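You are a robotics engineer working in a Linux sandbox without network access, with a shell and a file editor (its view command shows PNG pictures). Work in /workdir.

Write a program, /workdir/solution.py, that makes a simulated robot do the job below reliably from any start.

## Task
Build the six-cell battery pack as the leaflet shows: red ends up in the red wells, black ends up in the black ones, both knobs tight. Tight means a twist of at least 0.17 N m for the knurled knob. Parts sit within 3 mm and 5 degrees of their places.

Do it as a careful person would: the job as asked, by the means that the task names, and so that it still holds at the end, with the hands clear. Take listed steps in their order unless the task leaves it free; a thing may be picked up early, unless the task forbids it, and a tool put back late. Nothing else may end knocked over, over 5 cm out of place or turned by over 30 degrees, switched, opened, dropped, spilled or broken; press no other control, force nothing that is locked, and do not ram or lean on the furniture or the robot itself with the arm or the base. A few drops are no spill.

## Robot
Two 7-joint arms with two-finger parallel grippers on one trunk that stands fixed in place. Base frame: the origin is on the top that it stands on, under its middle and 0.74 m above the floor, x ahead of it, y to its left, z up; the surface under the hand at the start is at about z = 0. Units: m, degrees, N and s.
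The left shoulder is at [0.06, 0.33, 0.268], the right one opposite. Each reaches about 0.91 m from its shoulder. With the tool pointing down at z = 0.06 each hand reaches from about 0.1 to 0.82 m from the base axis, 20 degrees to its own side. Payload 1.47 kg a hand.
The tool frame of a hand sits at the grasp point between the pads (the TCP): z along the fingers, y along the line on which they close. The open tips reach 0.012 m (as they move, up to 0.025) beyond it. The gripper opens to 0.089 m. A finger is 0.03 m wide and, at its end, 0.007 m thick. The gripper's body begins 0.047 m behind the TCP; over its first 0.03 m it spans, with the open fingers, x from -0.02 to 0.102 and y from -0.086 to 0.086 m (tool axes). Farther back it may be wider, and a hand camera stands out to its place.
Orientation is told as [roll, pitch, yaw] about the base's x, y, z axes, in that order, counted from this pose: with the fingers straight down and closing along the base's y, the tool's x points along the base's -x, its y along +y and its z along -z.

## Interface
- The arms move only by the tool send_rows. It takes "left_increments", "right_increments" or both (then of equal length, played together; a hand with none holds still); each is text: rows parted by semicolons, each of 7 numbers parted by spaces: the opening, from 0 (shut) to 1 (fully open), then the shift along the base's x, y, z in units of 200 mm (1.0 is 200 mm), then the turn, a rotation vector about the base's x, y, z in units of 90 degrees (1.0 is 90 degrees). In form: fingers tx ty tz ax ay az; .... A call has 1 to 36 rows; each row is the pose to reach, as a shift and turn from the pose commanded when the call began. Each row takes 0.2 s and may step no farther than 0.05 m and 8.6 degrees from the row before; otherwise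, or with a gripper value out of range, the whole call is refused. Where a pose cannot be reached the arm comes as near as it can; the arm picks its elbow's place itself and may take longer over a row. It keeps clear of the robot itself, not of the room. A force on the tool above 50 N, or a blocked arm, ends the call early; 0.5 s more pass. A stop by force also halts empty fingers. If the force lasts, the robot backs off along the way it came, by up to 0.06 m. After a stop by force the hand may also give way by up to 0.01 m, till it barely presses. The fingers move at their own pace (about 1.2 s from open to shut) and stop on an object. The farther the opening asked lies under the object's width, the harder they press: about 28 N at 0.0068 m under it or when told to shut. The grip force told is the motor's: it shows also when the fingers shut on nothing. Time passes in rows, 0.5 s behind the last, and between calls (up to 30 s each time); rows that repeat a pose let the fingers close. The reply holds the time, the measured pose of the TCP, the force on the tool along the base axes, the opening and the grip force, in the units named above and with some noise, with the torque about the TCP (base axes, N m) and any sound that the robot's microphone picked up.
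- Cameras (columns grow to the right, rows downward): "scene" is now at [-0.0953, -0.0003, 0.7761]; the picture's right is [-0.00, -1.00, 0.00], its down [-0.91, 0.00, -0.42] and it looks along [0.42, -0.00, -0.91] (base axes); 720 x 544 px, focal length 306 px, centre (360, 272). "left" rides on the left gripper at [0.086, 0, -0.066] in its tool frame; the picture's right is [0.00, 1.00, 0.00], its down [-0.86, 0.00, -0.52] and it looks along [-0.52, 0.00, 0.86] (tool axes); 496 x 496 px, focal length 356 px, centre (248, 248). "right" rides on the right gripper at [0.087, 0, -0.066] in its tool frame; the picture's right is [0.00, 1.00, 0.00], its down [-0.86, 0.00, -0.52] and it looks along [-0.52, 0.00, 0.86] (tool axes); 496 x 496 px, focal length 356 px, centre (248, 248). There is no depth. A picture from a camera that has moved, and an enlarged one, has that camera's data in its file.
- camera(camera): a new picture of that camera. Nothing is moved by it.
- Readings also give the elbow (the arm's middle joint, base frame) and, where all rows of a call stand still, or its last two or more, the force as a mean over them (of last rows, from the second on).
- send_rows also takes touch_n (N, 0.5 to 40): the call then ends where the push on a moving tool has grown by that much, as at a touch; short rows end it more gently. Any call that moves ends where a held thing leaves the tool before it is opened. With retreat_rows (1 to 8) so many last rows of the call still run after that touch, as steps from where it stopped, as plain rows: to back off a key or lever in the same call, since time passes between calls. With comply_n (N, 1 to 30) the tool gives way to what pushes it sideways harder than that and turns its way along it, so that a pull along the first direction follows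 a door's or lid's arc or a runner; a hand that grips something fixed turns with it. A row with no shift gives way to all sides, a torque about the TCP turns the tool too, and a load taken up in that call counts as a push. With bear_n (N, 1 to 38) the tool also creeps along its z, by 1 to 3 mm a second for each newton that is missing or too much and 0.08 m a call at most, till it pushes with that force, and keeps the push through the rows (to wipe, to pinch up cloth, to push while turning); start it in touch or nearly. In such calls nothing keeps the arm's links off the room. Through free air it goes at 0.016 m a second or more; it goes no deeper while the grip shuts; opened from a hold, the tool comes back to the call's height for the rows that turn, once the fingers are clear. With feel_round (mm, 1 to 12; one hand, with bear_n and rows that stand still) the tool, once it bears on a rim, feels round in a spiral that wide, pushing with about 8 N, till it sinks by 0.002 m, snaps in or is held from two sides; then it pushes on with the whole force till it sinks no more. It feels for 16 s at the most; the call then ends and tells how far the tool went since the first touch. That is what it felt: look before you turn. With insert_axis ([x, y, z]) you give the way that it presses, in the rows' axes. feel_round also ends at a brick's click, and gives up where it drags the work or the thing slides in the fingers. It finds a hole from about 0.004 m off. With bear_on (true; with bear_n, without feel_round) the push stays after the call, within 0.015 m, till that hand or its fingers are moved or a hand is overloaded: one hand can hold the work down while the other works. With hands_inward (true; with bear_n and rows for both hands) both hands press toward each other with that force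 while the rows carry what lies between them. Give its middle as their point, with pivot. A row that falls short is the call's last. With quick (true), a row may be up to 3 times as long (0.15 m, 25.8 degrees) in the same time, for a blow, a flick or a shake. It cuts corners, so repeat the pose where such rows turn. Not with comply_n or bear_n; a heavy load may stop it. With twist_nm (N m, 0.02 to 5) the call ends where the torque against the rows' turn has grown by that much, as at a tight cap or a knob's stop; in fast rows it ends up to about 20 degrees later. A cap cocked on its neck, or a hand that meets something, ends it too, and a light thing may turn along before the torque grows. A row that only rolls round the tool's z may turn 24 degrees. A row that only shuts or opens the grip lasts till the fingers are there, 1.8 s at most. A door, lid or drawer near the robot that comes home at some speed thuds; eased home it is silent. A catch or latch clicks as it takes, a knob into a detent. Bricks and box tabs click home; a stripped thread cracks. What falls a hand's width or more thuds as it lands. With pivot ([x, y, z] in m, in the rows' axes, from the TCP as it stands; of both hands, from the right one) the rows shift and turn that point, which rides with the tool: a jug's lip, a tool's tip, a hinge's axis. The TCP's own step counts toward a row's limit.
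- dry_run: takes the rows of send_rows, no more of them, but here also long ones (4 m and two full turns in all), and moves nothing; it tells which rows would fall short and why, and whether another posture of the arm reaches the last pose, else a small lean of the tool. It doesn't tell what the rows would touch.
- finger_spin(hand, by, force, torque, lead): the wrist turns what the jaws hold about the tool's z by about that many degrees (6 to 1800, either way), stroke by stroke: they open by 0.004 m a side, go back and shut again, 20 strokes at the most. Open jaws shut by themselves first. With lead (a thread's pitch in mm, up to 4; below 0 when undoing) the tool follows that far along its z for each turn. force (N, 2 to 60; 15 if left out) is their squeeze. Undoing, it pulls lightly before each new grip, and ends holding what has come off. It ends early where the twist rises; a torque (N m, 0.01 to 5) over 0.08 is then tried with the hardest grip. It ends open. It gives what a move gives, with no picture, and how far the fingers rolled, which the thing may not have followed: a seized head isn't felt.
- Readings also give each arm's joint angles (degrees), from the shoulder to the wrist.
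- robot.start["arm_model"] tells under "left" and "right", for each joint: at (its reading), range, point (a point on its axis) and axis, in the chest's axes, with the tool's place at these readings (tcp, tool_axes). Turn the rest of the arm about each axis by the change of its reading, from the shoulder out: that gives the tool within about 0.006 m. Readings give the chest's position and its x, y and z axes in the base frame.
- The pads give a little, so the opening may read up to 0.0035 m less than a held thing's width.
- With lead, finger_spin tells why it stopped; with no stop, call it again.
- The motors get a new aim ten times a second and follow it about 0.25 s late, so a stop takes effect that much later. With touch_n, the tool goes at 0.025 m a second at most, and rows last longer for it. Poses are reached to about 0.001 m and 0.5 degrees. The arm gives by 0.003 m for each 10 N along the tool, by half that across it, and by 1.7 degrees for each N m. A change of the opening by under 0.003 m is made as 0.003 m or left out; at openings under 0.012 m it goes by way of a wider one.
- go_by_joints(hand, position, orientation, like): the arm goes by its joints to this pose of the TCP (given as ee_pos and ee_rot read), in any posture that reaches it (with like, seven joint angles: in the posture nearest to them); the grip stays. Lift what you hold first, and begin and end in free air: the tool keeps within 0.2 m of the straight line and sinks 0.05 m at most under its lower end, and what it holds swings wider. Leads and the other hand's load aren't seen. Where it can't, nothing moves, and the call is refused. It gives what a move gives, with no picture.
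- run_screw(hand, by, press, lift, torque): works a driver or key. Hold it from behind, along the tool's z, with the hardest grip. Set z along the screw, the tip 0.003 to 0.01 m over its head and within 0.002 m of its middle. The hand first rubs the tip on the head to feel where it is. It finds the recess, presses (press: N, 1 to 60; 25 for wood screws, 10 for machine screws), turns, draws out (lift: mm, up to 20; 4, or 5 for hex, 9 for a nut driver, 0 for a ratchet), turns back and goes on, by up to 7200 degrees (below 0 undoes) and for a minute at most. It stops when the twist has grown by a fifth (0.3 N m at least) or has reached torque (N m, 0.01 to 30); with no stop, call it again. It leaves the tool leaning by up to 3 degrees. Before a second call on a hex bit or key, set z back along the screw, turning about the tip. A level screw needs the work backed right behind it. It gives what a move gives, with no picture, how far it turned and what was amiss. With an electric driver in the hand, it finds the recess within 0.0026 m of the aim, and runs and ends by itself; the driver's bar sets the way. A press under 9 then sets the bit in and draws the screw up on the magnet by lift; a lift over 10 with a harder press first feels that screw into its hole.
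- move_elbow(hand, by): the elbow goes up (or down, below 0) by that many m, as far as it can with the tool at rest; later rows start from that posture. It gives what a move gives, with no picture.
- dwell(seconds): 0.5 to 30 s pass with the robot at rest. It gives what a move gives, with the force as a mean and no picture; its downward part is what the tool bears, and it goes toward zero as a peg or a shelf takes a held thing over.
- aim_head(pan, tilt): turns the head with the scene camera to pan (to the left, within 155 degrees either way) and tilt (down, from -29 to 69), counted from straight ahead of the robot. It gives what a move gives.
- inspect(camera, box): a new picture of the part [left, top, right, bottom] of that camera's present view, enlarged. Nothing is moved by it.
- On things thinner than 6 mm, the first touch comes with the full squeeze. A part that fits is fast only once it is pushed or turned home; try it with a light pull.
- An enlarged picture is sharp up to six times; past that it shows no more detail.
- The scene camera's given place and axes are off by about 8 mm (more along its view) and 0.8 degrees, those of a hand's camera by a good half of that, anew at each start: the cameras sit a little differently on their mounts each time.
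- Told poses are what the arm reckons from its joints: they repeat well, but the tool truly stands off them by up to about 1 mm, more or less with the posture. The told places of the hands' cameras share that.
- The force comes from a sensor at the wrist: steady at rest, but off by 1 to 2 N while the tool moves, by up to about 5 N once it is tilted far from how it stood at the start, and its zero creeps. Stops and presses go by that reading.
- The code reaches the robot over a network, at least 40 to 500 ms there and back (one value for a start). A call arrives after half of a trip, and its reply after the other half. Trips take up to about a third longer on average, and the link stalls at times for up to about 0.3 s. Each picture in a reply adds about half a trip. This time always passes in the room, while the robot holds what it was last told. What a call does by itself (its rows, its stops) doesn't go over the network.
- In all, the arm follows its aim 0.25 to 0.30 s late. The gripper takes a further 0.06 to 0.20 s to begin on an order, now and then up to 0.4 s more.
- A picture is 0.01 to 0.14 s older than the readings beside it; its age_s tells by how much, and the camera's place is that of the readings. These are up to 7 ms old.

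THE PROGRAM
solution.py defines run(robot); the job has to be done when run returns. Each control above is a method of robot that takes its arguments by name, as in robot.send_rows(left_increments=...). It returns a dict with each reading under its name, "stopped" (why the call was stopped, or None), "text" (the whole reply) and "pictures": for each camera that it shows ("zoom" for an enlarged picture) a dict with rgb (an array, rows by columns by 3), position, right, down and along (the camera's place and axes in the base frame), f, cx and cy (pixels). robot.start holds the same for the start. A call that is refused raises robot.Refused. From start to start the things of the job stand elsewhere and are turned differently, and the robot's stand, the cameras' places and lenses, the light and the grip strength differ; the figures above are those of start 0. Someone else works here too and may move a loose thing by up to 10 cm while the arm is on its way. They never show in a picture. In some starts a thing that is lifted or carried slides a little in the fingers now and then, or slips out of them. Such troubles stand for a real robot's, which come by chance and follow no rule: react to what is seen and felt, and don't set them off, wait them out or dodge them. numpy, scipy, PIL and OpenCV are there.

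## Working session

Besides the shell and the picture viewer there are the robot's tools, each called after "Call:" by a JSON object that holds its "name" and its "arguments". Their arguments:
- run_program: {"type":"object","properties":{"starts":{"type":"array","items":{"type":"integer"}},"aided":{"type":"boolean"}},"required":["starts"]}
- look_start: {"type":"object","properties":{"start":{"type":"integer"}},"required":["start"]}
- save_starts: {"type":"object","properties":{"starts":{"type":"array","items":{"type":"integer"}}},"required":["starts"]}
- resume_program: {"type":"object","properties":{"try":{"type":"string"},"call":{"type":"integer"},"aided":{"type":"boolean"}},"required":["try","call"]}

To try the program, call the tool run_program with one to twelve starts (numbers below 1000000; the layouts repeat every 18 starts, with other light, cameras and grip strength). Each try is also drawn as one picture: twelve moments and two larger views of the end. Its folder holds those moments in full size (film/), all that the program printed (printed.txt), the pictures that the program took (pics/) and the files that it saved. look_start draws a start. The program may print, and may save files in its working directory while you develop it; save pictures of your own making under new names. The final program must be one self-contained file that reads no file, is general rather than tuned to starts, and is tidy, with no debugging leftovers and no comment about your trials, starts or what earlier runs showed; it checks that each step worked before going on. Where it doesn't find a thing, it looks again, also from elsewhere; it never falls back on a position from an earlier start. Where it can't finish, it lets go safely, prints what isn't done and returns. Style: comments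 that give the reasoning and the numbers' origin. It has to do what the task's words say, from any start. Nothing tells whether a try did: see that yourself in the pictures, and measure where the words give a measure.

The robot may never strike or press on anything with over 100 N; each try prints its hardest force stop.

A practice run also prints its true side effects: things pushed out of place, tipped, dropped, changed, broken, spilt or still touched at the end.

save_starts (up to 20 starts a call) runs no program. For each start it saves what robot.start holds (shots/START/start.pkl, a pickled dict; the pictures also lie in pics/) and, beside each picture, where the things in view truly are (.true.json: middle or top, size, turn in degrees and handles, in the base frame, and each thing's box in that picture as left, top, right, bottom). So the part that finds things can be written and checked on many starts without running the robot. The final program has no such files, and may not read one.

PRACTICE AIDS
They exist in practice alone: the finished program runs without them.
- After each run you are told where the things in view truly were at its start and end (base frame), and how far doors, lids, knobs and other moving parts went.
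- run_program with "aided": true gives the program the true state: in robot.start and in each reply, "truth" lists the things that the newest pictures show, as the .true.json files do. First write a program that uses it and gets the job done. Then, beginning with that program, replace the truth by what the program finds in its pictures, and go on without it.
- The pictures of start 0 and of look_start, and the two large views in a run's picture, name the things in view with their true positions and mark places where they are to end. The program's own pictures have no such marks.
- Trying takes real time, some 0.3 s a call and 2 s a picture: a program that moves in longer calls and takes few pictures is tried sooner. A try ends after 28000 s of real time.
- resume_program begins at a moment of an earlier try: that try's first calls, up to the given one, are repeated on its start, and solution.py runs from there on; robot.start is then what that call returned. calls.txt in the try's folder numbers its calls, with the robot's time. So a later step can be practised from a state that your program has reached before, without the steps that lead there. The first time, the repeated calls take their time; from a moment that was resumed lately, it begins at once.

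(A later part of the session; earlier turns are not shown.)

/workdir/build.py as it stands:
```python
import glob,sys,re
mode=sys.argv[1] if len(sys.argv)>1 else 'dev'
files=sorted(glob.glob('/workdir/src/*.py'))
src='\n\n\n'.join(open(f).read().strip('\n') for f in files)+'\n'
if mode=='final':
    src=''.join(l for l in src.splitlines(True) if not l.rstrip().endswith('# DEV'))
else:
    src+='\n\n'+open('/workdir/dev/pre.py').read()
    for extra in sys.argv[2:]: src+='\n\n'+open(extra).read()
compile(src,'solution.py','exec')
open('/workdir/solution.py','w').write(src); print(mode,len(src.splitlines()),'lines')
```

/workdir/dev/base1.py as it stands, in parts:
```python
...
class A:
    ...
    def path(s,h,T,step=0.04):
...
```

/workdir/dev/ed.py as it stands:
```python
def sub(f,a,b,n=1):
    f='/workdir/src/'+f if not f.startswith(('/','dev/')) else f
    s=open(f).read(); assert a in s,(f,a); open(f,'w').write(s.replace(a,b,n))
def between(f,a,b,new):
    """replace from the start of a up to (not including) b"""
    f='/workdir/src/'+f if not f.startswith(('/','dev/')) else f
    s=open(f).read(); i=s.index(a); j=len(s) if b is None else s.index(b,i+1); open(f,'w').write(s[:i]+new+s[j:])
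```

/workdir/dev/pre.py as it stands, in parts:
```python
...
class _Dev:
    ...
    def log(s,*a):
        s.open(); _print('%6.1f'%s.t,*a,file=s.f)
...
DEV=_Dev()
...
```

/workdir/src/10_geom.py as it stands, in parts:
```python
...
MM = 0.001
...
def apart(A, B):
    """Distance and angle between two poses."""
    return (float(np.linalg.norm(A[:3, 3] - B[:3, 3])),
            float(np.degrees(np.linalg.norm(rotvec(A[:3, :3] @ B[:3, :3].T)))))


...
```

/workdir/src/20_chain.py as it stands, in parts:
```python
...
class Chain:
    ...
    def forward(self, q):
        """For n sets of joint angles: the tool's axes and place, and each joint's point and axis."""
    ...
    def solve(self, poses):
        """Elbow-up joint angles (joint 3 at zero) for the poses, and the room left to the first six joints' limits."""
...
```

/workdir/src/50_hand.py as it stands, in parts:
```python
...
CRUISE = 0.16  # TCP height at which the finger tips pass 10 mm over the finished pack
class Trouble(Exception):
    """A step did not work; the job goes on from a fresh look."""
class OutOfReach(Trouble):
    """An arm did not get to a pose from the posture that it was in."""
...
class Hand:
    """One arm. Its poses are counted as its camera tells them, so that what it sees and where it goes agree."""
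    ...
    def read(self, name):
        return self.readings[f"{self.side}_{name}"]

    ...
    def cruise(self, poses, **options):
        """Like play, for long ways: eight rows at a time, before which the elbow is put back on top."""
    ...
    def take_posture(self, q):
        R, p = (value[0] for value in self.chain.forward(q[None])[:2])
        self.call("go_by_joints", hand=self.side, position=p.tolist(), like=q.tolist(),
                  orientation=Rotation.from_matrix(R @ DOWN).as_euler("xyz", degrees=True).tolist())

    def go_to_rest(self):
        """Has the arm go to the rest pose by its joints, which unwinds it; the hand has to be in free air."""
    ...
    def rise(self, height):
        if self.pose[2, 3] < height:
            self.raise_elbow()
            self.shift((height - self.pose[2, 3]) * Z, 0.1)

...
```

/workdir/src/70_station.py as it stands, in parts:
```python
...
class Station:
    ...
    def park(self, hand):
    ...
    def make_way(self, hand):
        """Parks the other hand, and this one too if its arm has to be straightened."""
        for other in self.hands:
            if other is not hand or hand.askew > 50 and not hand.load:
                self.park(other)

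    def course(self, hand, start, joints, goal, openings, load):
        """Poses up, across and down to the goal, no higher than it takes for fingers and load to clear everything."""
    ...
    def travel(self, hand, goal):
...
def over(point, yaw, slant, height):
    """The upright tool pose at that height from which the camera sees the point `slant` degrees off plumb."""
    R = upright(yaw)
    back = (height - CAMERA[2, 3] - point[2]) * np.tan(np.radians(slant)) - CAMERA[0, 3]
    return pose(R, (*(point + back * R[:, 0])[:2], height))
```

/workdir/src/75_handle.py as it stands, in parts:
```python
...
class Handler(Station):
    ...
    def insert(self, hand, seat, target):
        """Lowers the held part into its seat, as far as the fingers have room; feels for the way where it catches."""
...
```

```bash
cd /workdir; cut -c1-700 runs/026_start72/log.txt; cat runs/026_start72/printed.txt | tail
```

```text
   0.0 ['stopped', 'text', 'time', 'left_ee_pos', 'left_ee_rot', 'left_ft_force', 'left_moment', 'left_opening', 'left_grasp_force', 'left_joint angles', 'left_elbow', 'right_ee_pos', 'right_ee_rot', 'right_ft_force', 'right_moment', 'right_opening', 'right_grasp_force', 'right_joint angles', 'right_elbow', "left joints allow a turn about the tool's z of", 'chest position', 'chest axes', 'head pan, tilt', 'hardest press of base, trunk or arm so far', 'stops so far', 'truth', 'pictures', 'arm_model']
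   0.0 sag 0.04164060230630928 192.558643537796
 349.4     .1 l go_by_joints x1 {'hand': 'left', 'position': [0.4427880464298376, 0.41037223832543496, 0.49787669141889307], 'like': [79.5, 0.0, -95.4, 70.0, -173.8, -83.3, -175.2], 'orientation': [8.885889094172928, 26.013775693597758, -157.98143478467065]} (442.6 409.8 498.1|y22.0 t152.6) op 21.2 g 28 F [0.2 0.3 0.2] M [-5.  7. -2.] q [  73    0  -89   70 -174  -83 -175] e0.56  hardest press of base, trunk or arm so far: 56 N stops so far: 1
 349.4 T go_by_joints was refused: it found no way there; nothing moved
 349.4 sag -0.0005949427912557148 180.132937045494
```

```bash
cd /workdir; cat > dev/x_unwind.py <<'E'
def run(robot):
    h=Hand(robot,'left',dict(robot.start))
    rest=h.chain.solve(h.rest)[0][0]
    ends=np.array([h.read("joint angles"),rest]); ends[:,[1,3]]=0,70
    h.take_posture(ends[0])
    for f in (1,0.5,0.25,0.12,0.06,0.03):
        q=ends[0]+(ends[1]-ends[0])*f
        Q=np.linspace(ends[0],q,11); p=h.chain.forward(Q)[1]
        DEV.log(f,q,p[-1]*1e3,'dev',np.linalg.norm(p-np.linspace(p[0],p[-1],11),axis=1).max()*1e3,'low',p[:,2].min()*1e3)
        try: h.take_posture(q); break
        except Trouble as t: DEV.log('T',t)
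    for j,d in ((6,60),(4,60),(5,40),(5,40),(5,40),(5,30),(4,60),(4,50),(6,100)):
        q=np.array(h.read("joint angles")); q[j]+=d
        DEV.log(j,d)
        try: h.take_posture(q)
        except Trouble as t: DEV.log('T',t)
    try: h.take_posture(rest)
    except Trouble as t: DEV.log('T',t)
E
python3 build.py dev dev/x_unwind.py
```

```text
dev 2398 lines
```

Call:
{"name": "resume_program", "arguments": {"try": "025_start72", "call": 200, "aided": true}}

```text
start 72: the program crashed; ended at 348 s after 0 calls; force stops 0; side effects: dp cell0 is still touched; picture: runs/027_start72/film.png
truly, at the start (base frame, m): round cell middle [0.143, 0.077, 0.01], turned -93.0 degrees; round cell middle [0.138, 0.167, 0.011], turned -92.0 degrees; round cell middle [0.285, 0.165, 0.047], turned 10.0 degrees; round cell middle [0.355, 0.26, 0.047], turned 60.0 degrees; round cell middle [0.355, 0.2, 0.047], turned 110.0 degrees; round cell middle [0.379, 0.112, 0.047], turned -93.0 degrees; cell grid middle [0.371, 0.0, 0.019], turned -86.0 degrees; contact bridge middle [0.267, -0.296, 0.016], turned 17.0 degrees; contact bridge middle [0.177, -0.078, 0.016], turned -52.0 degrees; contact bridge middle [0.385, -0.252, 0.018], turned -160.0 degrees; pack cover middle [0.25, -0.13, 0.025], turned -90.0 degrees; knurled knob middle [0.255, 0.29, 0.019], turned 110.0 degrees; knurled knob middle [0.397, 0.282, 0.019], turned -172.0 degrees; pack leaflet middle [0.552, 0.001, 0.133], turned -92.0 degrees; cell carrier middle [0.27, 0.027, 0.063], turned -90.0 degrees; pack kit board middle [0.3, 0.02, 0.017], turned -90.0 degrees
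truly, at the end (base frame, m): round cell middle [0.338, 0.382, 0.278], turned 111.0 degrees; round cell middle [0.282, 0.021, 0.051], turned -75.0 degrees; round cell middle [0.284, 0.165, 0.047], turned 10.0 degrees; round cell middle [0.354, 0.26, 0.047], turned 60.0 degrees; round cell middle [0.354, 0.2, 0.047], turned 110.0 degrees; round cell middle [0.257, 0.045, 0.051], turned -119.0 degrees; cell grid middle [0.37, 0.0, 0.019], turned -86.0 degrees; contact bridge middle [0.267, -0.297, 0.016], turned 17.0 degrees; contact bridge middle [0.176, -0.078, 0.016], turned -52.0 degrees; contact bridge middle [0.385, -0.252, 0.018], turned -160.0 degrees; pack cover middle [0.25, -0.13, 0.025], turned -90.0 degrees; knurled knob middle [0.254, 0.29, 0.019], turned 110.0 degrees; knurled knob middle [0.396, 0.282, 0.019], turned -172.0 degrees; motor jig middle [0.28, -0.75, 0.043], turned -90.0 degrees; ball bearing middle [0.245, -0.61, 0.023], turned -90.0 degrees; brass spacer middle [0.34, -0.61, 0.024], turned -90.0 degrees
Traceback (most recent call last):
  File "solution.py", line 2382, in run
    h=Hand(robot,'left',dict(robot.start))
  File "solution.py", line 674, in __init__
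    self.wide = View(start["pictures"][side])
                     ~~~~~~~~~~~~~~~~~^^^^^^
KeyError: 'left'
```

```bash
cd /workdir; sed 's/{.*}//; s/hardest.*//' runs/027_start72/log.txt | cut -c1-220
```

```text
sed: can't read runs/027_start72/log.txt: No such file or directory
```

```bash
cd /workdir; sed -i "s/^    h=Hand(robot,'left',dict(robot.start))/    robot.start['pictures']=robot.camera(camera='left')['pictures']\n&/" dev/x_unwind.py; python3 build.py dev dev/x_unwind.py
```

```text
dev 2399 lines
```

Call:
{"name": "resume_program", "arguments": {"try": "025_start72", "call": 200, "aided": true}}

```text
start 72: the program ran to its end; ended at 363 s after 16 calls; force stops 0; side effects: dp cell0 is still touched; picture: runs/028_start72/film.png
truly, at the start (base frame, m): round cell middle [0.143, 0.077, 0.01], turned -93.0 degrees; round cell middle [0.138, 0.167, 0.011], turned -92.0 degrees; round cell middle [0.285, 0.165, 0.047], turned 10.0 degrees; round cell middle [0.355, 0.26, 0.047], turned 60.0 degrees; round cell middle [0.355, 0.2, 0.047], turned 110.0 degrees; round cell middle [0.379, 0.112, 0.047], turned -93.0 degrees; cell grid middle [0.371, 0.0, 0.019], turned -86.0 degrees; contact bridge middle [0.267, -0.296, 0.016], turned 17.0 degrees; contact bridge middle [0.177, -0.078, 0.016], turned -52.0 degrees; contact bridge middle [0.385, -0.252, 0.018], turned -160.0 degrees; pack cover middle [0.25, -0.13, 0.025], turned -90.0 degrees; knurled knob middle [0.255, 0.29, 0.019], turned 110.0 degrees; knurled knob middle [0.397, 0.282, 0.019], turned -172.0 degrees; pack leaflet middle [0.552, 0.001, 0.133], turned -92.0 degrees; cell carrier middle [0.27, 0.027, 0.063], turned -90.0 degrees; pack kit board middle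 [0.3, 0.02, 0.017], turned -90.0 degrees
truly, at the end (base frame, m): round cell middle [0.6, 0.47, 0.578], turned -45.0 degrees; round cell middle [0.282, 0.021, 0.051], turned -75.0 degrees; round cell middle [0.284, 0.165, 0.047], turned 10.0 degrees; round cell middle [0.354, 0.26, 0.047], turned 60.0 degrees; round cell middle [0.354, 0.2, 0.047], turned 110.0 degrees; round cell middle [0.257, 0.045, 0.051], turned -119.0 degrees; cell grid middle [0.37, 0.0, 0.019], turned -86.0 degrees; contact bridge middle [0.267, -0.297, 0.016], turned 17.0 degrees; contact bridge middle [0.176, -0.078, 0.016], turned -52.0 degrees; contact bridge middle [0.385, -0.252, 0.018], turned -160.0 degrees; pack cover middle [0.25, -0.13, 0.025], turned -90.0 degrees; knurled knob middle [0.254, 0.29, 0.019], turned 110.0 degrees; knurled knob middle [0.396, 0.282, 0.019], turned -172.0 degrees; motor jig middle [0.28, -0.75, 0.043], turned -90.0 degrees; ball bearing middle [0.245, -0.61, 0.023], turned -90.0 degrees; brass spacer middle [0.34, -0.61, 0.024], turned -90.0 degrees
```

```bash
cd /workdir; sed 's/{.*}//; s/hardest.*//' runs/028_start72/log.txt | cut -c1-220
```

```text
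 349.4     .1 l go_by_joints x1  (442.5 409.8 497.7|y21.9 t152.6) op 21.2 g 28 F [ 0.5  0.9 -0.2] M [-12.  10.  -4.] q [  76    0  -92   70 -173  -84 -176] e0.56  
 349.4 1 [-61.2   0.    0.   70.    0.   74.4 -16.2] [326.7 814.8 594.8] dev 343.586374338932 low 497.8766914188931
 349.4 T go_by_joints was refused: it found no way there; nothing moved
 349.4 0.5 [  9.2   0.  -47.7  70.  -86.9  -4.5 -95.7] [566.2 611.9 838.1] dev 135.71265328968295 low 497.8766914188931
 349.4 T go_by_joints was refused: it found no way there; nothing moved
 349.4 0.25 [  44.3    0.   -71.6   70.  -130.3  -43.9 -135.4] [597.1 412.6 656.6] dev 35.712104509284266 low 497.8766914188931
 349.4 T go_by_joints was refused: it found no way there; nothing moved
 349.4 0.12 [  62.6    0.   -84.    70.  -152.9  -64.4 -156.1] [532.1 389.5 550.5] dev 8.042154302628274 low 497.8766914188931
 350.7     .2 l go_by_joints x1  (532.0 388.8 550.3|y58.3 t127.4) op 21.2 g 27 F [0.5 1.1 0.3] M [ -7.  15. -14.] q [  73    0  -94   70 -153  -64 -156] e0.56  
 350.7 6 60
 350.7 T go_by_joints was refused: it found no way there; nothing moved
 350.7 4 60
 353.1     .3 l go_by_joints x1  (514.0 231.9 751.8|y45.9 t84.1) op 21.2 g 28 F [-0.1  1.8  1. ] M [ 21.  18. -20.] q [  72    2  -96   70  -91  -66 -156] e0.56  
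 353.1 5 40
 354.6     .4 l go_by_joints x1  (617.6 363.7 808.2|y82.1 t73.1) op 21.2 g 28 F [-0.6  1.9  1.2] M [  9.  27. -27.] q [  69    3  -95   70  -88  -28 -156] e0.56  
 354.6 5 40
 356.1     .5 l go_by_joints x1  (612.6 536.0 839.0|y118.1 t70.2) op 21.2 g 28 F [-0.4  1.1  0.3] M [ -6.  10. -17.] q [  67    5  -95   70  -84   10 -158] e0.56  
 356.1 5 40
 357.6     .6 l go_by_joints x1  (502.2 674.0 824.7|y158.8 t77.4) op 21.2 g 28 F [-0.5  0.9 -0.6] M [ -1.  -2. -10.] q [  65    7  -95   70  -82   49 -158] e0.56  
 357.6 5 30
 358.9     .7 l go_by_joints x1  (379.9 711.7 789.3|y-165.9 t86.7) op 21.2 g 28 F [-0.6  0.5 -1.3] M [ 5. -1. -7.] q [  64    8  -97   70  -80   77 -158] e0.56  
 358.9 4 60
 360.8     .8 l go_by_joints x1  (495.0 643.0 610.5|y-132.3 t136.6) op 21.2 g 28 F [ 0.2 -0.1 -0.8] M [ 1. -1.  2.] q [  63    7  -94   70  -22   78 -157] e0.56  
 360.8 4 50
 362.5     .9 l go_by_joints x1  (590.5 478.8 597.9|y-123.9 t141.5) op 21.2 g 27 F [0.5 0.6 0.2] M [-6. 13. -7.] q [  64    5  -93   70   26   77 -156] e0.56  
 362.5 6 100
 362.5 T go_by_joints was refused: it found no way there; nothing moved
 362.5 T go_by_joints was refused: it found no way there; nothing moved
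```

```bash
cd /workdir; cat > dev/x_unwind.py <<'E'
def run(robot):
    robot.start['pictures']=robot.camera(camera='left')['pictures']
    h=Hand(robot,'left',dict(robot.start))
    rest=h.chain.solve(h.rest)[0][0]
    ends=np.array([h.read("joint angles"),rest]); ends[:,[1,3]]=0,70
    h.take_posture(ends[0])
    def go(**d):
        q=np.array(h.read("joint angles"))
        for k,v in d.items(): q[int(k[1])-1]+=v
        DEV.log(d,q)
        try: h.take_posture(q)
        except Trouble as t: DEV.log('T',t)
    for _ in range(4): go(j7=20)
    go(j5=90,j6=80); go(j5=80,j6=80)
    for _ in range(4): go(j7=20)
    go(j7=60); go(j7=-60)
    go(j1=-30); go(j3=30); go(j1=-60,j3=60); go(j1=-30)
    try: h.take_posture(rest)
    except Trouble as t: DEV.log('T',t)
E
python3 build.py dev dev/x_unwind.py
```

```text
dev 2399 lines
```

Call:
{"name": "resume_program", "arguments": {"try": "025_start72", "call": 200, "aided": true}}

```text
start 72: the program ran to its end; ended at 371 s after 19 calls; force stops 0; side effects: dp cell0 is still touched; picture: runs/029_start72/film.png
truly, at the start (base frame, m): round cell middle [0.143, 0.077, 0.01], turned -93.0 degrees; round cell middle [0.138, 0.167, 0.011], turned -92.0 degrees; round cell middle [0.285, 0.165, 0.047], turned 10.0 degrees; round cell middle [0.355, 0.26, 0.047], turned 60.0 degrees; round cell middle [0.355, 0.2, 0.047], turned 110.0 degrees; round cell middle [0.379, 0.112, 0.047], turned -93.0 degrees; cell grid middle [0.371, 0.0, 0.019], turned -86.0 degrees; contact bridge middle [0.267, -0.296, 0.016], turned 17.0 degrees; contact bridge middle [0.177, -0.078, 0.016], turned -52.0 degrees; contact bridge middle [0.385, -0.252, 0.018], turned -160.0 degrees; pack cover middle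 [0.25, -0.13, 0.025], turned -90.0 degrees; knurled knob middle [0.255, 0.29, 0.019], turned 110.0 degrees; knurled knob middle [0.397, 0.282, 0.019], turned -172.0 degrees; pack leaflet middle [0.552, 0.001, 0.133], turned -92.0 degrees; cell carrier middle [0.27, 0.027, 0.063], turned -90.0 degrees; pack kit board middle [0.3, 0.02, 0.017], turned -90.0 degrees
truly, at the end (base frame, m): round cell middle [0.333, 0.664, 0.379], turned -57.0 degrees; round cell middle [0.282, 0.021, 0.051], turned -75.0 degrees; round cell middle [0.284, 0.165, 0.047], turned 10.0 degrees; round cell middle [0.354, 0.26, 0.047], turned 60.0 degrees; round cell middle [0.354, 0.2, 0.047], turned 110.0 degrees; round cell middle [0.257, 0.045, 0.051], turned -119.0 degrees; cell grid middle [0.37, 0.0, 0.019], turned -86.0 degrees; contact bridge middle [0.267, -0.297, 0.016], turned 17.0 degrees; contact bridge middle [0.176, -0.078, 0.016], turned -52.0 degrees; contact bridge middle [0.385, -0.252, 0.018], turned -160.0 degrees; pack cover middle [0.25, -0.13, 0.025], turned -90.0 degrees; knurled knob middle [0.254, 0.29, 0.019], turned 110.0 degrees; knurled knob middle [0.396, 0.282, 0.019], turned -172.0 degrees; motor jig middle [0.28, -0.75, 0.043], turned -90.0 degrees; ball bearing middle [0.245, -0.61, 0.023], turned -90.0 degrees; brass spacer middle [0.34, -0.61, 0.024], turned -90.0 degrees
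```

```bash
cd /workdir; sed "s/{'hand.*}//; s/hardest.*//" runs/029_start72/log.txt | cut -c1-220
```

```text
 349.4     .1 l go_by_joints x1  (442.5 409.8 497.7|y21.9 t152.6) op 21.2 g 28 F [ 0.5  0.9 -0.2] M [-12.  10.  -4.] q [  76    0  -92   70 -173  -84 -176] e0.56  
 349.4 {'j7': 20} [  76.2    0.3  -92.4   69.9 -173.4  -83.5 -155.5]
 350.4     .2 l go_by_joints x1  (442.6 409.6 497.7|y43.2 t152.7) op 21.2 g 28 F [ 0.3  0.2 -0.3] M [-4.  6. -2.] q [  71    4  -93   70 -168  -84 -160] e0.56  
 350.4 {'j7': 20} [  71.1    4.   -93.2   70.1 -167.6  -84.1 -139.8]
 351.5     .3 l go_by_joints x1  (441.9 408.9 498.4|y62.5 t152.9) op 21.2 g 28 F [ 0.2  0.4 -0.1] M [-7.  7. -2.] q [  68    8  -96   70 -162  -85 -144] e0.56  
 351.5 {'j7': 20} [  68.4    7.6  -96.4   70.3 -161.8  -85.2 -124.3]
 352.6     .4 l go_by_joints x1  (442.3 408.4 498.2|y80.8 t153.0) op 21.2 g 28 F [ 0.3  0.2 -0.5] M [-4.  4. -2.] q [  67    8  -96   70 -161  -85 -125] e0.56  
 352.6 {'j7': 20} [  67.4    8.1  -96.2   70.3 -161.   -85.4 -104.9]
 353.8     .5 l go_by_joints x1  (442.7 408.4 497.9|y98.6 t152.9) op 21.2 g 28 F [ 0.5  0.8 -0.2] M [-10.   9.  -4.] q [  68    9  -97   70 -160  -85 -106] e0.56  
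 353.8 {'j5': 90, 'j6': 80} [  67.5    8.7  -97.1   70.4  -70.2   -5.4 -105.7]
 353.8 T go_by_joints was refused: it found no way there; nothing moved
 353.8 {'j5': 80, 'j6': 80} [  67.5    8.7  -97.1   70.4  -80.2   -5.4 -105.7]
 353.8 T go_by_joints was refused: it found no way there; nothing moved
 353.8 {'j7': 20} [  67.5    8.7  -97.1   70.4 -160.2  -85.4  -85.7]
 355.0     .6 l go_by_joints x1  (442.8 408.2 498.0|y116.5 t152.6) op 21.2 g 28 F [ 0.6  0.3 -0.1] M [-5. 11. -2.] q [  69    9 -100   71 -159  -85  -87] e0.56  
 355.0 {'j7': 20} [  68.9    9.4  -99.6   70.9 -159.1  -85.3  -66.7]
 356.2     .7 l go_by_joints x1  (443.0 408.4 498.0|y135.7 t152.5) op 21.2 g 28 F [ 0.1  0.4 -0.1] M [-7.  4. -3.] q [  68   11 -101   71 -157  -86  -68] e0.56  
 356.2 {'j7': 20} [  68.1   10.6 -100.8   71.2 -157.   -85.6  -48.2]
 357.3     .8 l go_by_joints x1  (442.8 407.9 498.3|y156.4 t152.4) op 21.2 g 28 F [0.5 0.4 0. ] M [-6.  9. -3.] q [  68   12 -102   72 -155  -86  -50] e0.56  
 357.3 {'j7': 20} [  67.5   11.9 -102.3   71.5 -154.9  -86.   -29.7]
 358.4     .9 l go_by_joints x1  (443.0 407.2 498.7|y178.5 t152.5) op 21.2 g 28 F [ 0.5  0.3 -0.2] M [-5.  8. -3.] q [  66   13 -102   71 -153  -87  -31] e0.56  
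 358.4 {'j7': 60} [  65.8   13.3 -102.5   71.3 -153.2  -86.7   29.1]
 360.3     .10 l go_by_joints x1  (443.5 406.6 497.9|y-117.9 t152.6) op 21.2 g 28 F [0.5 0.3 0. ] M [-4. 10. -2.] q [  65   15 -104   72 -150  -87   27] e0.55  
 360.3 {'j7': -60} [  64.6   15.1 -104.2   71.8 -150.3  -87.4  -33. ]
 362.3     .11 l go_by_joints x1  (443.3 406.5 498.2|y178.7 t152.5) op 21.2 g 28 F [0.3 0.  0.2] M [-3.  8. -1.] q [  64   16 -105   72 -149  -88  -34] e0.55  
 362.3 {'j1': -30} [  33.8   16.  -104.9   72.  -148.8  -87.9  -33.9]
 364.4     .12 l go_by_joints x1  (354.2 587.2 497.9|y-151.4 t152.3) op 21.2 g 28 F [ 0.4 -0.1 -0.5] M [-1.  4.  1.] q [  34   17 -106   72 -148  -88  -35] e0.55  
 364.4 {'j3': 30} [  34.4   16.7  -76.4   72.5 -147.8  -87.9  -34.6]
 366.5     .13 l go_by_joints x1  (464.3 434.1 445.7|y-177.5 t158.5) op 21.2 g 28 F [ 0.2  0.5 -0.3] M [-7.  4. -3.] q [  34   16  -75   72 -149  -88  -34] e0.55  
 366.5 {'j1': -60, 'j3': 60} [ -26.1   16.3  -15.2   72.2 -148.6  -87.7  -33.8]
 369.2     .14 l go_by_joints x1  (462.7 491.5 400.1|y-169.6 t152.5) op 21.2 g 27 F [0.4 0.7 0.2] M [-4.  8. -5.] q [ -26   16  -16   72 -149  -88  -34] e0.54  
 369.2 {'j1': -30} [ -55.5   16.1  -15.8   72.5 -148.6  -87.6  -33.7]
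 370.6     .15 l go_by_joints x1  (327.9 671.2 400.4|y-139.6 t152.6) op 21.2 g 28 F [0.3 0.3 0. ] M [-4.  7. -3.] q [ -54   16  -18   73 -148  -88  -34] e0.54  
 370.6 T go_by_joints was refused: it found no way there; nothing moved
```

```bash
cd /workdir; cat > dev/x_unwind.py <<'E'
def run(robot):
    robot.start['pictures']=robot.camera(camera='left')['pictures']
    h=Hand(robot,'left',dict(robot.start))
    rest=h.chain.solve(h.rest)[0][0]
    high=rest.copy(); high[[1,3]]=0,70
    def toward(joints,most):
        for _ in range(12):
            q=np.array(h.read("joint angles")); d=np.zeros(7); d[joints]=(high-q)[joints]
            if np.abs(d).max()<10: return
            q+=d*min(1,most/np.abs(d).max())
            try: h.take_posture(q)
            except Trouble as t: DEV.log('T',q,h.chain.forward(q[None])[1]*1e3); return
    toward([1,3],30)
    toward([0,1,2,3,4,5,6],20)
    for j in ([5],[4],[6],[0,2]): toward(j,30)
    try: h.take_posture(rest)
    except Trouble as t: DEV.log('T',t)
E
python3 build.py dev dev/x_unwind.py
```

```text
dev 2397 lines
```

Call:
{"name": "resume_program", "arguments": {"try": "025_start72", "call": 200, "aided": true}}

```text
start 72: the program ran to its end; ended at 377 s after 24 calls; force stops 0; side effects: dp cell0 is still touched; picture: runs/030_start72/film.png
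truly, at the start (base frame, m): round cell middle [0.143, 0.077, 0.01], turned -93.0 degrees; round cell middle [0.138, 0.167, 0.011], turned -92.0 degrees; round cell middle [0.285, 0.165, 0.047], turned 10.0 degrees; round cell middle [0.355, 0.26, 0.047], turned 60.0 degrees; round cell middle [0.355, 0.2, 0.047], turned 110.0 degrees; round cell middle [0.379, 0.112, 0.047], turned -93.0 degrees; cell grid middle [0.371, 0.0, 0.019], turned -86.0 degrees; contact bridge middle [0.267, -0.296, 0.016], turned 17.0 degrees; contact bridge middle [0.177, -0.078, 0.016], turned -52.0 degrees; contact bridge middle [0.385, -0.252, 0.018], turned -160.0 degrees; pack cover middle [0.25, -0.13, 0.025], turned -90.0 degrees; knurled knob middle [0.255, 0.29, 0.019], turned 110.0 degrees; knurled knob middle [0.397, 0.282, 0.019], turned -172.0 degrees; pack leaflet middle [0.552, 0.001, 0.133], turned -92.0 degrees; cell carrier middle [0.27, 0.027, 0.063], turned -90.0 degrees; pack kit board middle [0.3, 0.02, 0.017], turned -90.0 degrees
truly, at the end (base frame, m): round cell middle [0.287, 0.735, 0.277], turned 132.0 degrees; round cell middle [0.282, 0.021, 0.051], turned -75.0 degrees; round cell middle [0.284, 0.165, 0.047], turned 10.0 degrees; round cell middle [0.354, 0.26, 0.047], turned 60.0 degrees; round cell middle [0.354, 0.2, 0.047], turned 110.0 degrees; round cell middle [0.257, 0.045, 0.051], turned -119.0 degrees; cell grid middle [0.37, 0.0, 0.019], turned -86.0 degrees; contact bridge middle [0.267, -0.297, 0.016], turned 17.0 degrees; contact bridge middle [0.176, -0.078, 0.016], turned -52.0 degrees; contact bridge middle [0.385, -0.252, 0.018], turned -160.0 degrees; pack cover middle [0.25, -0.13, 0.025], turned -90.0 degrees; knurled knob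 middle [0.254, 0.29, 0.019], turned 110.0 degrees; knurled knob middle [0.396, 0.282, 0.019], turned -172.0 degrees; motor jig middle [0.28, -0.75, 0.043], turned -90.0 degrees; ball bearing middle [0.245, -0.61, 0.023], turned -90.0 degrees; blue plug middle [0.362, 0.698, 0.008], turned -180.0 degrees
```

```bash
cd /workdir; sed "s/{'hand.*}//; s/hardest.*//" runs/030_start72/log.txt | cut -c1-220
```

```text
 349.2     .1 l go_by_joints x1  (427.7 418.1 447.7|y22.7 t159.5) op 21.2 g 28 F [ 0.4  0.5 -0.1] M [-5.  7. -3.] q [  76   -2  -93   79 -172  -83 -176] e0.56  
 349.2 T [  59.7   -2.2  -82.1   77.8 -152.5  -64.9 -157.9] [[520.  401.1 502. ]]
 350.6     .2 l go_by_joints x1  (549.5 459.1 484.3|y31.6 t131.2) op 21.2 g 27 F [0.1 1.  0.1] M [-11.   8. -11.] q [  74   -3  -91   79 -173  -53 -176] e0.56  
 351.9     .3 l go_by_joints x1  (634.3 499.1 578.6|y63.7 t101.8) op 21.2 g 28 F [0.2 1.1 0.6] M [-10.  16. -17.] q [  74   -3  -91   79 -172  -23 -176] e0.56  
 353.3     .4 l go_by_joints x1  (657.7 532.1 707.6|y159.4 t72.3) op 21.2 g 28 F [-7.3  1.4 -0.7] M [ -2.  29. -23.] q [  72   -2  -90   79 -174    6 -174] e0.56  
 354.6     .5 l go_by_joints x1  (618.1 538.2 835.5|y-177.8 t42.4) op 21.2 g 28 F [-1.1  2.3  0.7] M [ 18.  21. -27.] q [  60   20  -98   78 -169   34 -149] e0.55  
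 355.9     .6 l go_by_joints x1  (547.6 470.7 927.5|y-174.2 t14.6) op 21.2 g 28 F [-1.2  2.1  0.5] M [29. 18. -9.] q [  60   19  -98   77 -169   64 -149] e0.55  
 356.9     .7 l go_by_joints x1  (513.3 441.8 946.7|y-174.8 t8.9) op 21.2 g 28 F [-1.2  2.2  0.8] M [35. 17. -2.] q [  60   21  -99   77 -168   74 -148] e0.54  
 358.4     .8 l go_by_joints x1  (452.8 535.7 935.9|y178.2 t19.9) op 21.2 g 28 F [-1.9  2.2 -0.2] M [25. 22. -4.] q [  58   24 -101   77 -134   72 -146] e0.54  
 359.8     .9 l go_by_joints x1  (414.4 617.1 874.1|y177.8 t48.6) op 21.2 g 28 F [-1.6  1.1 -0.8] M [ 10.  13. -12.] q [  57   26 -102   76 -102   70 -146] e0.54  
 361.1     .10 l go_by_joints x1  (411.4 667.8 780.2|y-173.2 t76.2) op 21.2 g 28 F [-1.1  0.6 -0.9] M [  2.   1. -12.] q [  57   26 -102   77  -72   70 -146] e0.54  
 362.4     .11 l go_by_joints x1  (442.7 677.8 678.7|y-147.4 t102.9) op 21.2 g 28 F [-0.7  0.3 -1.3] M [  5.  -4. -10.] q [  57   25 -101   76  -44   71 -145] e0.54  
 363.7     .12 l go_by_joints x1  (502.5 642.6 594.7|y-117.1 t127.3) op 21.2 g 27 F [ 0.2 -0.1 -1.1] M [ 3. -3.  2.] q [  58   23 -100   76  -17   72 -143] e0.54  
 364.8     .13 l go_by_joints x1  (539.8 605.6 564.2|y-107.4 t138.2) op 21.2 g 28 F [ 0.2  0.3 -0.8] M [-6.  0.  1.] q [  59   21  -98   76   -3   72 -141] e0.55  
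 366.1     .14 l go_by_joints x1  (539.8 605.8 563.9|y-70.0 t138.4) op 21.2 g 28 F [ 0.  -0.1 -0.5] M [-3. -2.  0.] q [  59   19  -96   76   -6   73 -110] e0.55  
 367.5     .15 l go_by_joints x1  (539.7 605.6 563.8|y-41.8 t138.6) op 21.2 g 27 F [ 0.1  0.  -0.6] M [-3. -1.  1.] q [ 59  18 -96  76  -8  73 -79] e0.55  
 368.9     .16 l go_by_joints x1  (539.8 605.5 563.8|y-18.6 t138.7) op 21.2 g 28 F [ 0.3  0.1 -0.6] M [-3.  1.  2.] q [ 59  16 -94  75  -9  73 -49] e0.55  
 370.2     .17 l go_by_joints x1  (539.9 605.1 563.9|y4.9 t138.5) op 21.2 g 28 F [ 0.4  0.1 -0.8] M [-2.  2.  4.] q [ 60  16 -94  76 -10  73 -18] e0.55  
 371.6     .18 l go_by_joints x1  (518.7 687.8 501.7|y13.8 t144.1) op 21.2 g 28 F [ 0.6  0.4 -1. ] M [-5.  6.  5.] q [ 30  16 -72  76 -10  73 -18] e0.55  
 372.9     .19 l go_by_joints x1  (473.7 766.5 444.7|y22.2 t150.5) op 21.2 g 27 F [ 0.2 -0.2 -1.5] M [5. 1. 1.] q [  1  16 -48  76 -10  73 -18] e0.54  
 374.4     .20 l go_by_joints x1  (408.8 832.8 404.3|y30.8 t156.7) op 21.2 g 28 F [ 0.5 -0.2 -1. ] M [2. 6. 3.] q [-30  16 -24  76 -10  73 -18] e0.54  
 375.8     .21 l go_by_joints x1  (328.6 884.0 386.7|y39.8 t161.8) op 21.2 g 28 F [ 0.  -0.2 -0.9] M [2. 0. 0.] q [-58  16  -3  76  -9  73 -18] e0.54  
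 377.2     .22 l go_by_joints x1  (280.1 729.3 299.3|y45.0 t179.9) op 21.2 g 28 F [-0.2  0.3 -1.1] M [-7. -2.  0.] q [-58  -4  -4 110   0  74 -16] e0.56  
```

View /workdir/runs/030_start72/film.png

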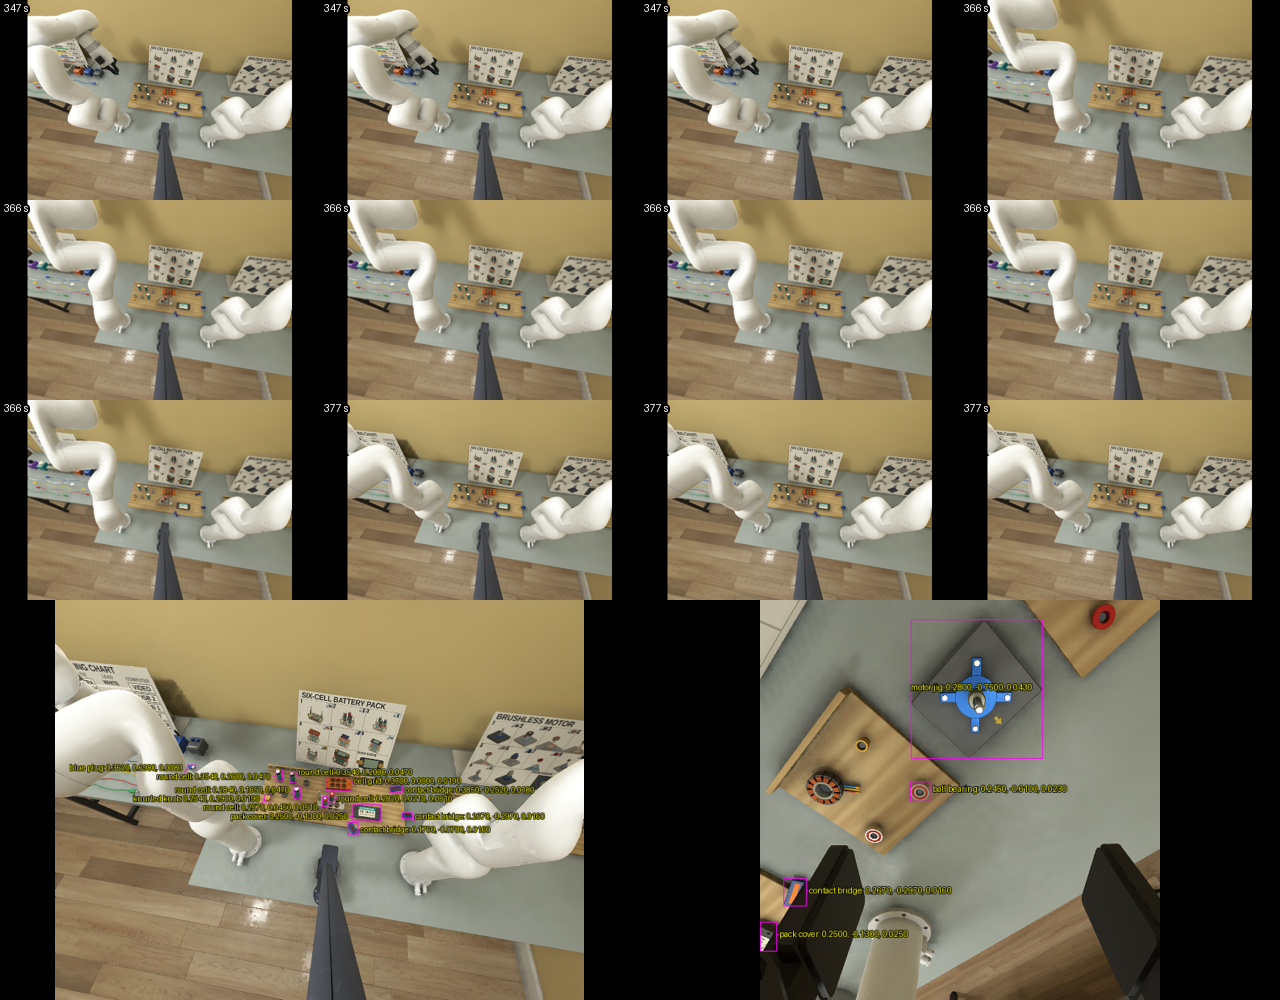

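```bash
cd /workdir; cat > /tmp/e2.py <<'E'
import sys; sys.path.insert(0,'/workdir/dev')
from ed import *
between('50_hand.py','            # A flipped wrist swings','    def rise(self','''            # A flipped wrist swings the tool wider than one call may. Level the forearm, swing it out along the
            # table, away from the wall behind the leaflets, and turn the wrist back there, a third at a time.
            aside = np.array([85 * np.sign(rest[0]), 0, 0, 85, *rest[4:]])
            for joints in ([1, 3], [0, 2], [4, 5, 6]):
                now = np.array(self.read("joint angles"))
                for q in np.linspace(now, np.where(np.isin(range(7), joints), aside, now), 4)[1:]:
                    self.take_posture(q)
            self.take_posture(rest)

''')
E
python3 /tmp/e2.py; cat > dev/x_unwind.py <<'E'
def run(robot):
    robot.start['pictures']=robot.camera(camera='left')['pictures']
    h=Hand(robot,'left',dict(robot.start))
    try: h.rise(0.3); h.go_to_rest()
    except Trouble as t: DEV.log('T',t)
E
python3 build.py dev dev/x_unwind.py
```

```text
dev 2388 lines
```

Call:
{"name": "resume_program", "arguments": {"try": "025_start72", "call": 200, "aided": true}}

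```text
start 72: the program ran to its end; ended at 364 s after 10 calls; force stops 0; side effects: dp cell0 is still touched; picture: runs/031_start72/film.png
truly, at the start (base frame, m): round cell middle [0.143, 0.077, 0.01], turned -93.0 degrees; round cell middle [0.138, 0.167, 0.011], turned -92.0 degrees; round cell middle [0.285, 0.165, 0.047], turned 10.0 degrees; round cell middle [0.355, 0.26, 0.047], turned 60.0 degrees; round cell middle [0.355, 0.2, 0.047], turned 110.0 degrees; round cell middle [0.379, 0.112, 0.047], turned -93.0 degrees; cell grid middle [0.371, 0.0, 0.019], turned -86.0 degrees; contact bridge middle [0.267, -0.296, 0.016], turned 17.0 degrees; contact bridge middle [0.177, -0.078, 0.016], turned -52.0 degrees; contact bridge middle [0.385, -0.252, 0.018], turned -160.0 degrees; pack cover middle [0.25, -0.13, 0.025], turned -90.0 degrees; knurled knob middle [0.255, 0.29, 0.019], turned 110.0 degrees; knurled knob middle [0.397, 0.282, 0.019], turned -172.0 degrees; pack leaflet middle [0.552, 0.001, 0.133], turned -92.0 degrees; cell carrier middle [0.27, 0.027, 0.063], turned -90.0 degrees; pack kit board middle [0.3, 0.02, 0.017], turned -90.0 degrees
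truly, at the end (base frame, m): round cell middle [0.286, 0.897, 0.595], turned 9.0 degrees; round cell middle [0.282, 0.021, 0.051], turned -75.0 degrees; round cell middle [0.284, 0.165, 0.047], turned 10.0 degrees; round cell middle [0.354, 0.26, 0.047], turned 60.0 degrees; round cell middle [0.354, 0.2, 0.047], turned 110.0 degrees; round cell middle [0.257, 0.045, 0.051], turned -119.0 degrees; cell grid middle [0.37, 0.0, 0.019], turned -86.0 degrees; contact bridge middle [0.267, -0.297, 0.016], turned 17.0 degrees; contact bridge middle [0.176, -0.078, 0.016], turned -52.0 degrees; contact bridge middle [0.385, -0.252, 0.018], turned -160.0 degrees; pack cover middle [0.25, -0.13, 0.025], turned -90.0 degrees; knurled knob middle [0.254, 0.29, 0.019], turned 110.0 degrees; knurled knob middle [0.396, 0.282, 0.019], turned -172.0 degrees; motor jig middle [0.28, -0.75, 0.043], turned -90.0 degrees; ball bearing middle [0.245, -0.61, 0.023], turned -90.0 degrees; brass spacer middle [0.34, -0.61, 0.024], turned -90.0 degrees
```

Call:
{"name": "resume_program", "arguments": {"try": "025_start72", "call": 177, "aided": true}}

```text
start 72: the program ran to its end; ended at 321 s after 4 calls; force stops 0; side effects: none; picture: runs/032_start72/film.png
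truly, at the start (base frame, m): round cell middle [0.143, 0.077, 0.01], turned -93.0 degrees; round cell middle [0.138, 0.167, 0.011], turned -92.0 degrees; round cell middle [0.285, 0.165, 0.047], turned 10.0 degrees; round cell middle [0.355, 0.26, 0.047], turned 60.0 degrees; round cell middle [0.355, 0.2, 0.047], turned 110.0 degrees; round cell middle [0.379, 0.112, 0.047], turned -93.0 degrees; cell grid middle [0.371, 0.0, 0.019], turned -86.0 degrees; contact bridge middle [0.267, -0.296, 0.016], turned 17.0 degrees; contact bridge middle [0.177, -0.078, 0.016], turned -52.0 degrees; contact bridge middle [0.385, -0.252, 0.018], turned -160.0 degrees; pack cover middle [0.25, -0.13, 0.025], turned -90.0 degrees; knurled knob middle [0.255, 0.29, 0.019], turned 110.0 degrees; knurled knob middle [0.397, 0.282, 0.019], turned -172.0 degrees; pack leaflet middle [0.552, 0.001, 0.133], turned -92.0 degrees; cell carrier middle [0.27, 0.027, 0.063], turned -90.0 degrees; pack kit board middle [0.3, 0.02, 0.017], turned -90.0 degrees
truly, at the end (base frame, m): round cell middle [0.33, -0.199, 0.047], turned -62.0 degrees; round cell middle [0.283, 0.021, 0.051], turned -75.0 degrees; round cell middle [0.285, 0.165, 0.047], turned 10.0 degrees; round cell middle [0.355, 0.26, 0.047], turned 60.0 degrees; round cell middle [0.355, 0.2, 0.047], turned 110.0 degrees; round cell middle [0.258, 0.045, 0.051], turned -119.0 degrees; cell grid middle [0.371, 0.0, 0.019], turned -86.0 degrees; contact bridge middle [0.267, -0.296, 0.016], turned 17.0 degrees; contact bridge middle [0.177, -0.078, 0.016], turned -52.0 degrees; contact bridge middle [0.385, -0.252, 0.018], turned -160.0 degrees; pack cover middle [0.25, -0.13, 0.025], turned -90.0 degrees; knurled knob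 middle [0.255, 0.29, 0.019], turned 110.0 degrees; motor jig middle [0.28, -0.75, 0.043], turned -90.0 degrees; ball bearing middle [0.245, -0.61, 0.023], turned -90.0 degrees; blue plug middle [0.362, 0.698, 0.008], turned -180.0 degrees; brass spacer middle [0.34, -0.61, 0.024], turned -90.0 degrees
```

```bash
cd /workdir; for r in 031 032; do sed "s/{'hand.*}//; s/hardest.*//" runs/${r}_start72/log.txt | cut -c1-220; done
```

```text
 348.8     .1 l go_by_joints x1  (364.0 401.6 332.2|y20.4 t161.8) op 21.2 g 28 F [ 0.3 -0.1 -0.1] M [ 3.  4. -2.] q [  79  -11  -96  101 -174  -83 -175] e0.55  
 349.7     .2 l go_by_joints x1  (392.1 406.5 371.2|y21.9 t168.0) op 21.2 g 27 F [ 0.  -0.2 -0.7] M [-1.  0.  0.] q [  81   -6  -97   92 -174  -84 -175] e0.56  
 350.6     .3 l go_by_joints x1  (415.8 402.5 412.5|y21.6 t166.8) op 21.2 g 28 F [ 0.2  0.2 -0.6] M [-4.  2. -1.] q [  78    0  -94   85 -174  -83 -174] e0.56  
 352.6     .4 l go_by_joints x1  (357.3 537.5 414.4|y44.7 t166.8) op 21.2 g 28 F [ 0.  -0.1 -0.8] M [ 0. -3.  1.] q [  56    0  -94   85 -174  -84 -175] e0.56  
 355.9     .5 l go_by_joints x1  (252.1 636.3 414.9|y68.0 t166.1) op 21.2 g 28 F [ 0.7 -0.2 -0.8] M [2. 9. 2.] q [ 114    1 -176   86 -174  -83 -175] e0.56  
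 360.6     .6 l go_by_joints x1  (116.8 686.7 415.5|y91.4 t166.4) op 21.2 g 28 F [ 0.5 -0.1 -0.7] M [1. 5. 1.] q [  92    1 -176   85 -174  -83 -174] e0.56  
 364.0     .7 l go_by_joints x1  (279.9 875.1 603.4|y152.4 t98.0) op 21.2 g 28 F [ 0.   0.6 -0.4] M [-8. -3. -6.] q [  79    1 -165   86 -115  -31 -123] e0.56  
 364.0 T go_by_joints was refused: it found no way there; nothing moved
 313.0     .1 l move_elbow x1  (337.0 -175.8 126.4|y-105.0 t110.3) op 21.2 g 28 F [-0.9  1.2  0.4] M [10. -7. 16.] q [ 174  -64 -130  107 -115  -29   34] e0.36  left hand out of reach, approached as far as the arm can: r
 315.6     .2 l send_rows x10  (336.8 -175.8 301.4|y-104.8 t110.3) op 88.7 g 0 F [-0.8  0.9  0.8] M [ 6. -6. 13.] q [ 175  -38 -127  101 -121  -41   66] e0.48 
 321.4     .3 l go_by_joints x1  (279.7 729.9 300.2|y45.0 t179.5) op 88.7 g 0 F [0.2 0.1 0.1] M [-2.  2. -1.] q [-56  -5  -5 110   0  74 -16] e0.56 
```

```bash
cd /workdir; cat > /tmp/e3.py <<'E'
import sys; sys.path.insert(0,'/workdir/dev')
from ed import *
between('50_hand.py','    def go_to_rest(self):','    def rise(self','''    def go_to_rest(self):
        """Has the arm rise and go to the rest pose by its joints, which unwinds it."""
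        with contextlib.suppress(OutOfReach):
            self.rise(self.rest[2, 3] - 5 * MM)
        rest = self.chain.solve(self.rest)[0][0]
        with contextlib.suppress(Trouble):
            return self.take_posture(rest)
        # A flipped wrist swings the tool wider than one call may. Level the forearm, swing it out along the table,
        # away from the wall behind the leaflets, and turn the wrist back there, 30 degrees at a time.
        aside = np.array([80 * np.sign(rest[0]), 15, 0, 75, *rest[4:]])
        for joints in ([1, 3], [0, 2], [5], [4], [6]):
            for _ in range(9):
                q = np.array(self.read("joint angles"))
                to_go = np.abs(aside - q)[joints].max()
                if to_go > 10:
                    q[joints] += (aside - q)[joints] * min(1, 30 / to_go)
                    self.take_posture(q)
        return self.take_posture(rest)

''')
between('70_station.py','    def park(self, hand):','    def make_way','''    def park(self, hand):
        def away():
            return apart(hand.pose, hand.rest)[0] > 0.02

        # Rows would only wind up an arm whose wrist has flipped over.
        if away() and hand.read("joint angles")[5] > 0:
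            with contextlib.suppress(OutOfReach):
                self.travel(hand, hand.rest)
        if away():
            hand.go_to_rest()
        elif hand.askew > 15:
            with contextlib.suppress(Trouble):
                hand.go_to_rest()

''')
between('70_station.py','    def travel(self, hand, goal):','    # -- looking','''    def travel(self, hand, goal):
        if goal is not hand.rest:
            self.make_way(hand)
        for _ in range(2):
            up, across, down = self.course(hand, hand.pose, hand.read("joint angles"), goal,
                                           [hand.opening, hand.asked], hand.load)
            # Near the table the hand feels its way, which is slower.
            high = [T for T in down if T[2, 3] > CRUISE - MM and not hand.load]
            stop = hand.cruise(up + across + high)
            if stop or goal is hand.rest or hand.sag < 0.09:
                stop = stop or hand.cruise(down[len(high):], touch_n=5)
                if stop:
                    raise Trouble(f"the {hand.side} arm was stopped on its way: {stop}")
                return
            # The arm picks its elbow's place itself; swung this far out, it would bring the forearm down on things.
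            hand.go_to_rest()
        hand.missed.append(goal)
        raise OutOfReach(f"the {hand.side} elbow swings out")

''')
E
python3 /tmp/e3.py; sed -i 's/try: h.rise(0.3); h.go_to_rest()/h.asked=0\n    try: h.go_to_rest()/' dev/x_unwind.py
python3 build.py dev dev/x_unwind.py
```

```text
dev 2398 lines
```

Call:
{"name": "resume_program", "arguments": {"try": "025_start72", "call": 200, "aided": true}}

```text
start 72: the program ran to its end; ended at 382 s after 26 calls; force stops 0; side effects: dp cell0 is still touched; picture: runs/033_start72/film.png
truly, at the start (base frame, m): round cell middle [0.143, 0.077, 0.01], turned -93.0 degrees; round cell middle [0.138, 0.167, 0.011], turned -92.0 degrees; round cell middle [0.285, 0.165, 0.047], turned 10.0 degrees; round cell middle [0.355, 0.26, 0.047], turned 60.0 degrees; round cell middle [0.355, 0.2, 0.047], turned 110.0 degrees; round cell middle [0.379, 0.112, 0.047], turned -93.0 degrees; cell grid middle [0.371, 0.0, 0.019], turned -86.0 degrees; contact bridge middle [0.267, -0.296, 0.016], turned 17.0 degrees; contact bridge middle [0.177, -0.078, 0.016], turned -52.0 degrees; contact bridge middle [0.385, -0.252, 0.018], turned -160.0 degrees; pack cover middle [0.25, -0.13, 0.025], turned -90.0 degrees; knurled knob middle [0.255, 0.29, 0.019], turned 110.0 degrees; knurled knob middle [0.397, 0.282, 0.019], turned -172.0 degrees; pack leaflet middle [0.552, 0.001, 0.133], turned -92.0 degrees; cell carrier middle [0.27, 0.027, 0.063], turned -90.0 degrees; pack kit board middle [0.3, 0.02, 0.017], turned -90.0 degrees
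truly, at the end (base frame, m): round cell middle [0.287, 0.734, 0.278], turned 125.0 degrees; round cell middle [0.282, 0.021, 0.051], turned -75.0 degrees; round cell middle [0.284, 0.165, 0.047], turned 10.0 degrees; round cell middle [0.354, 0.26, 0.047], turned 60.0 degrees; round cell middle [0.354, 0.2, 0.047], turned 110.0 degrees; round cell middle [0.257, 0.045, 0.051], turned -119.0 degrees; cell grid middle [0.37, 0.0, 0.019], turned -86.0 degrees; contact bridge middle [0.267, -0.297, 0.016], turned 17.0 degrees; contact bridge middle [0.176, -0.078, 0.016], turned -52.0 degrees; contact bridge middle [0.385, -0.252, 0.018], turned -160.0 degrees; pack cover middle [0.25, -0.13, 0.025], turned -90.0 degrees; knurled knob middle [0.254, 0.29, 0.019], turned 110.0 degrees; knurled knob middle [0.396, 0.282, 0.019], turned -172.0 degrees; motor jig middle [0.28, -0.75, 0.043], turned -90.0 degrees; ball bearing middle [0.245, -0.61, 0.023], turned -90.0 degrees; blue plug middle [0.362, 0.698, 0.008], turned -180.0 degrees
```

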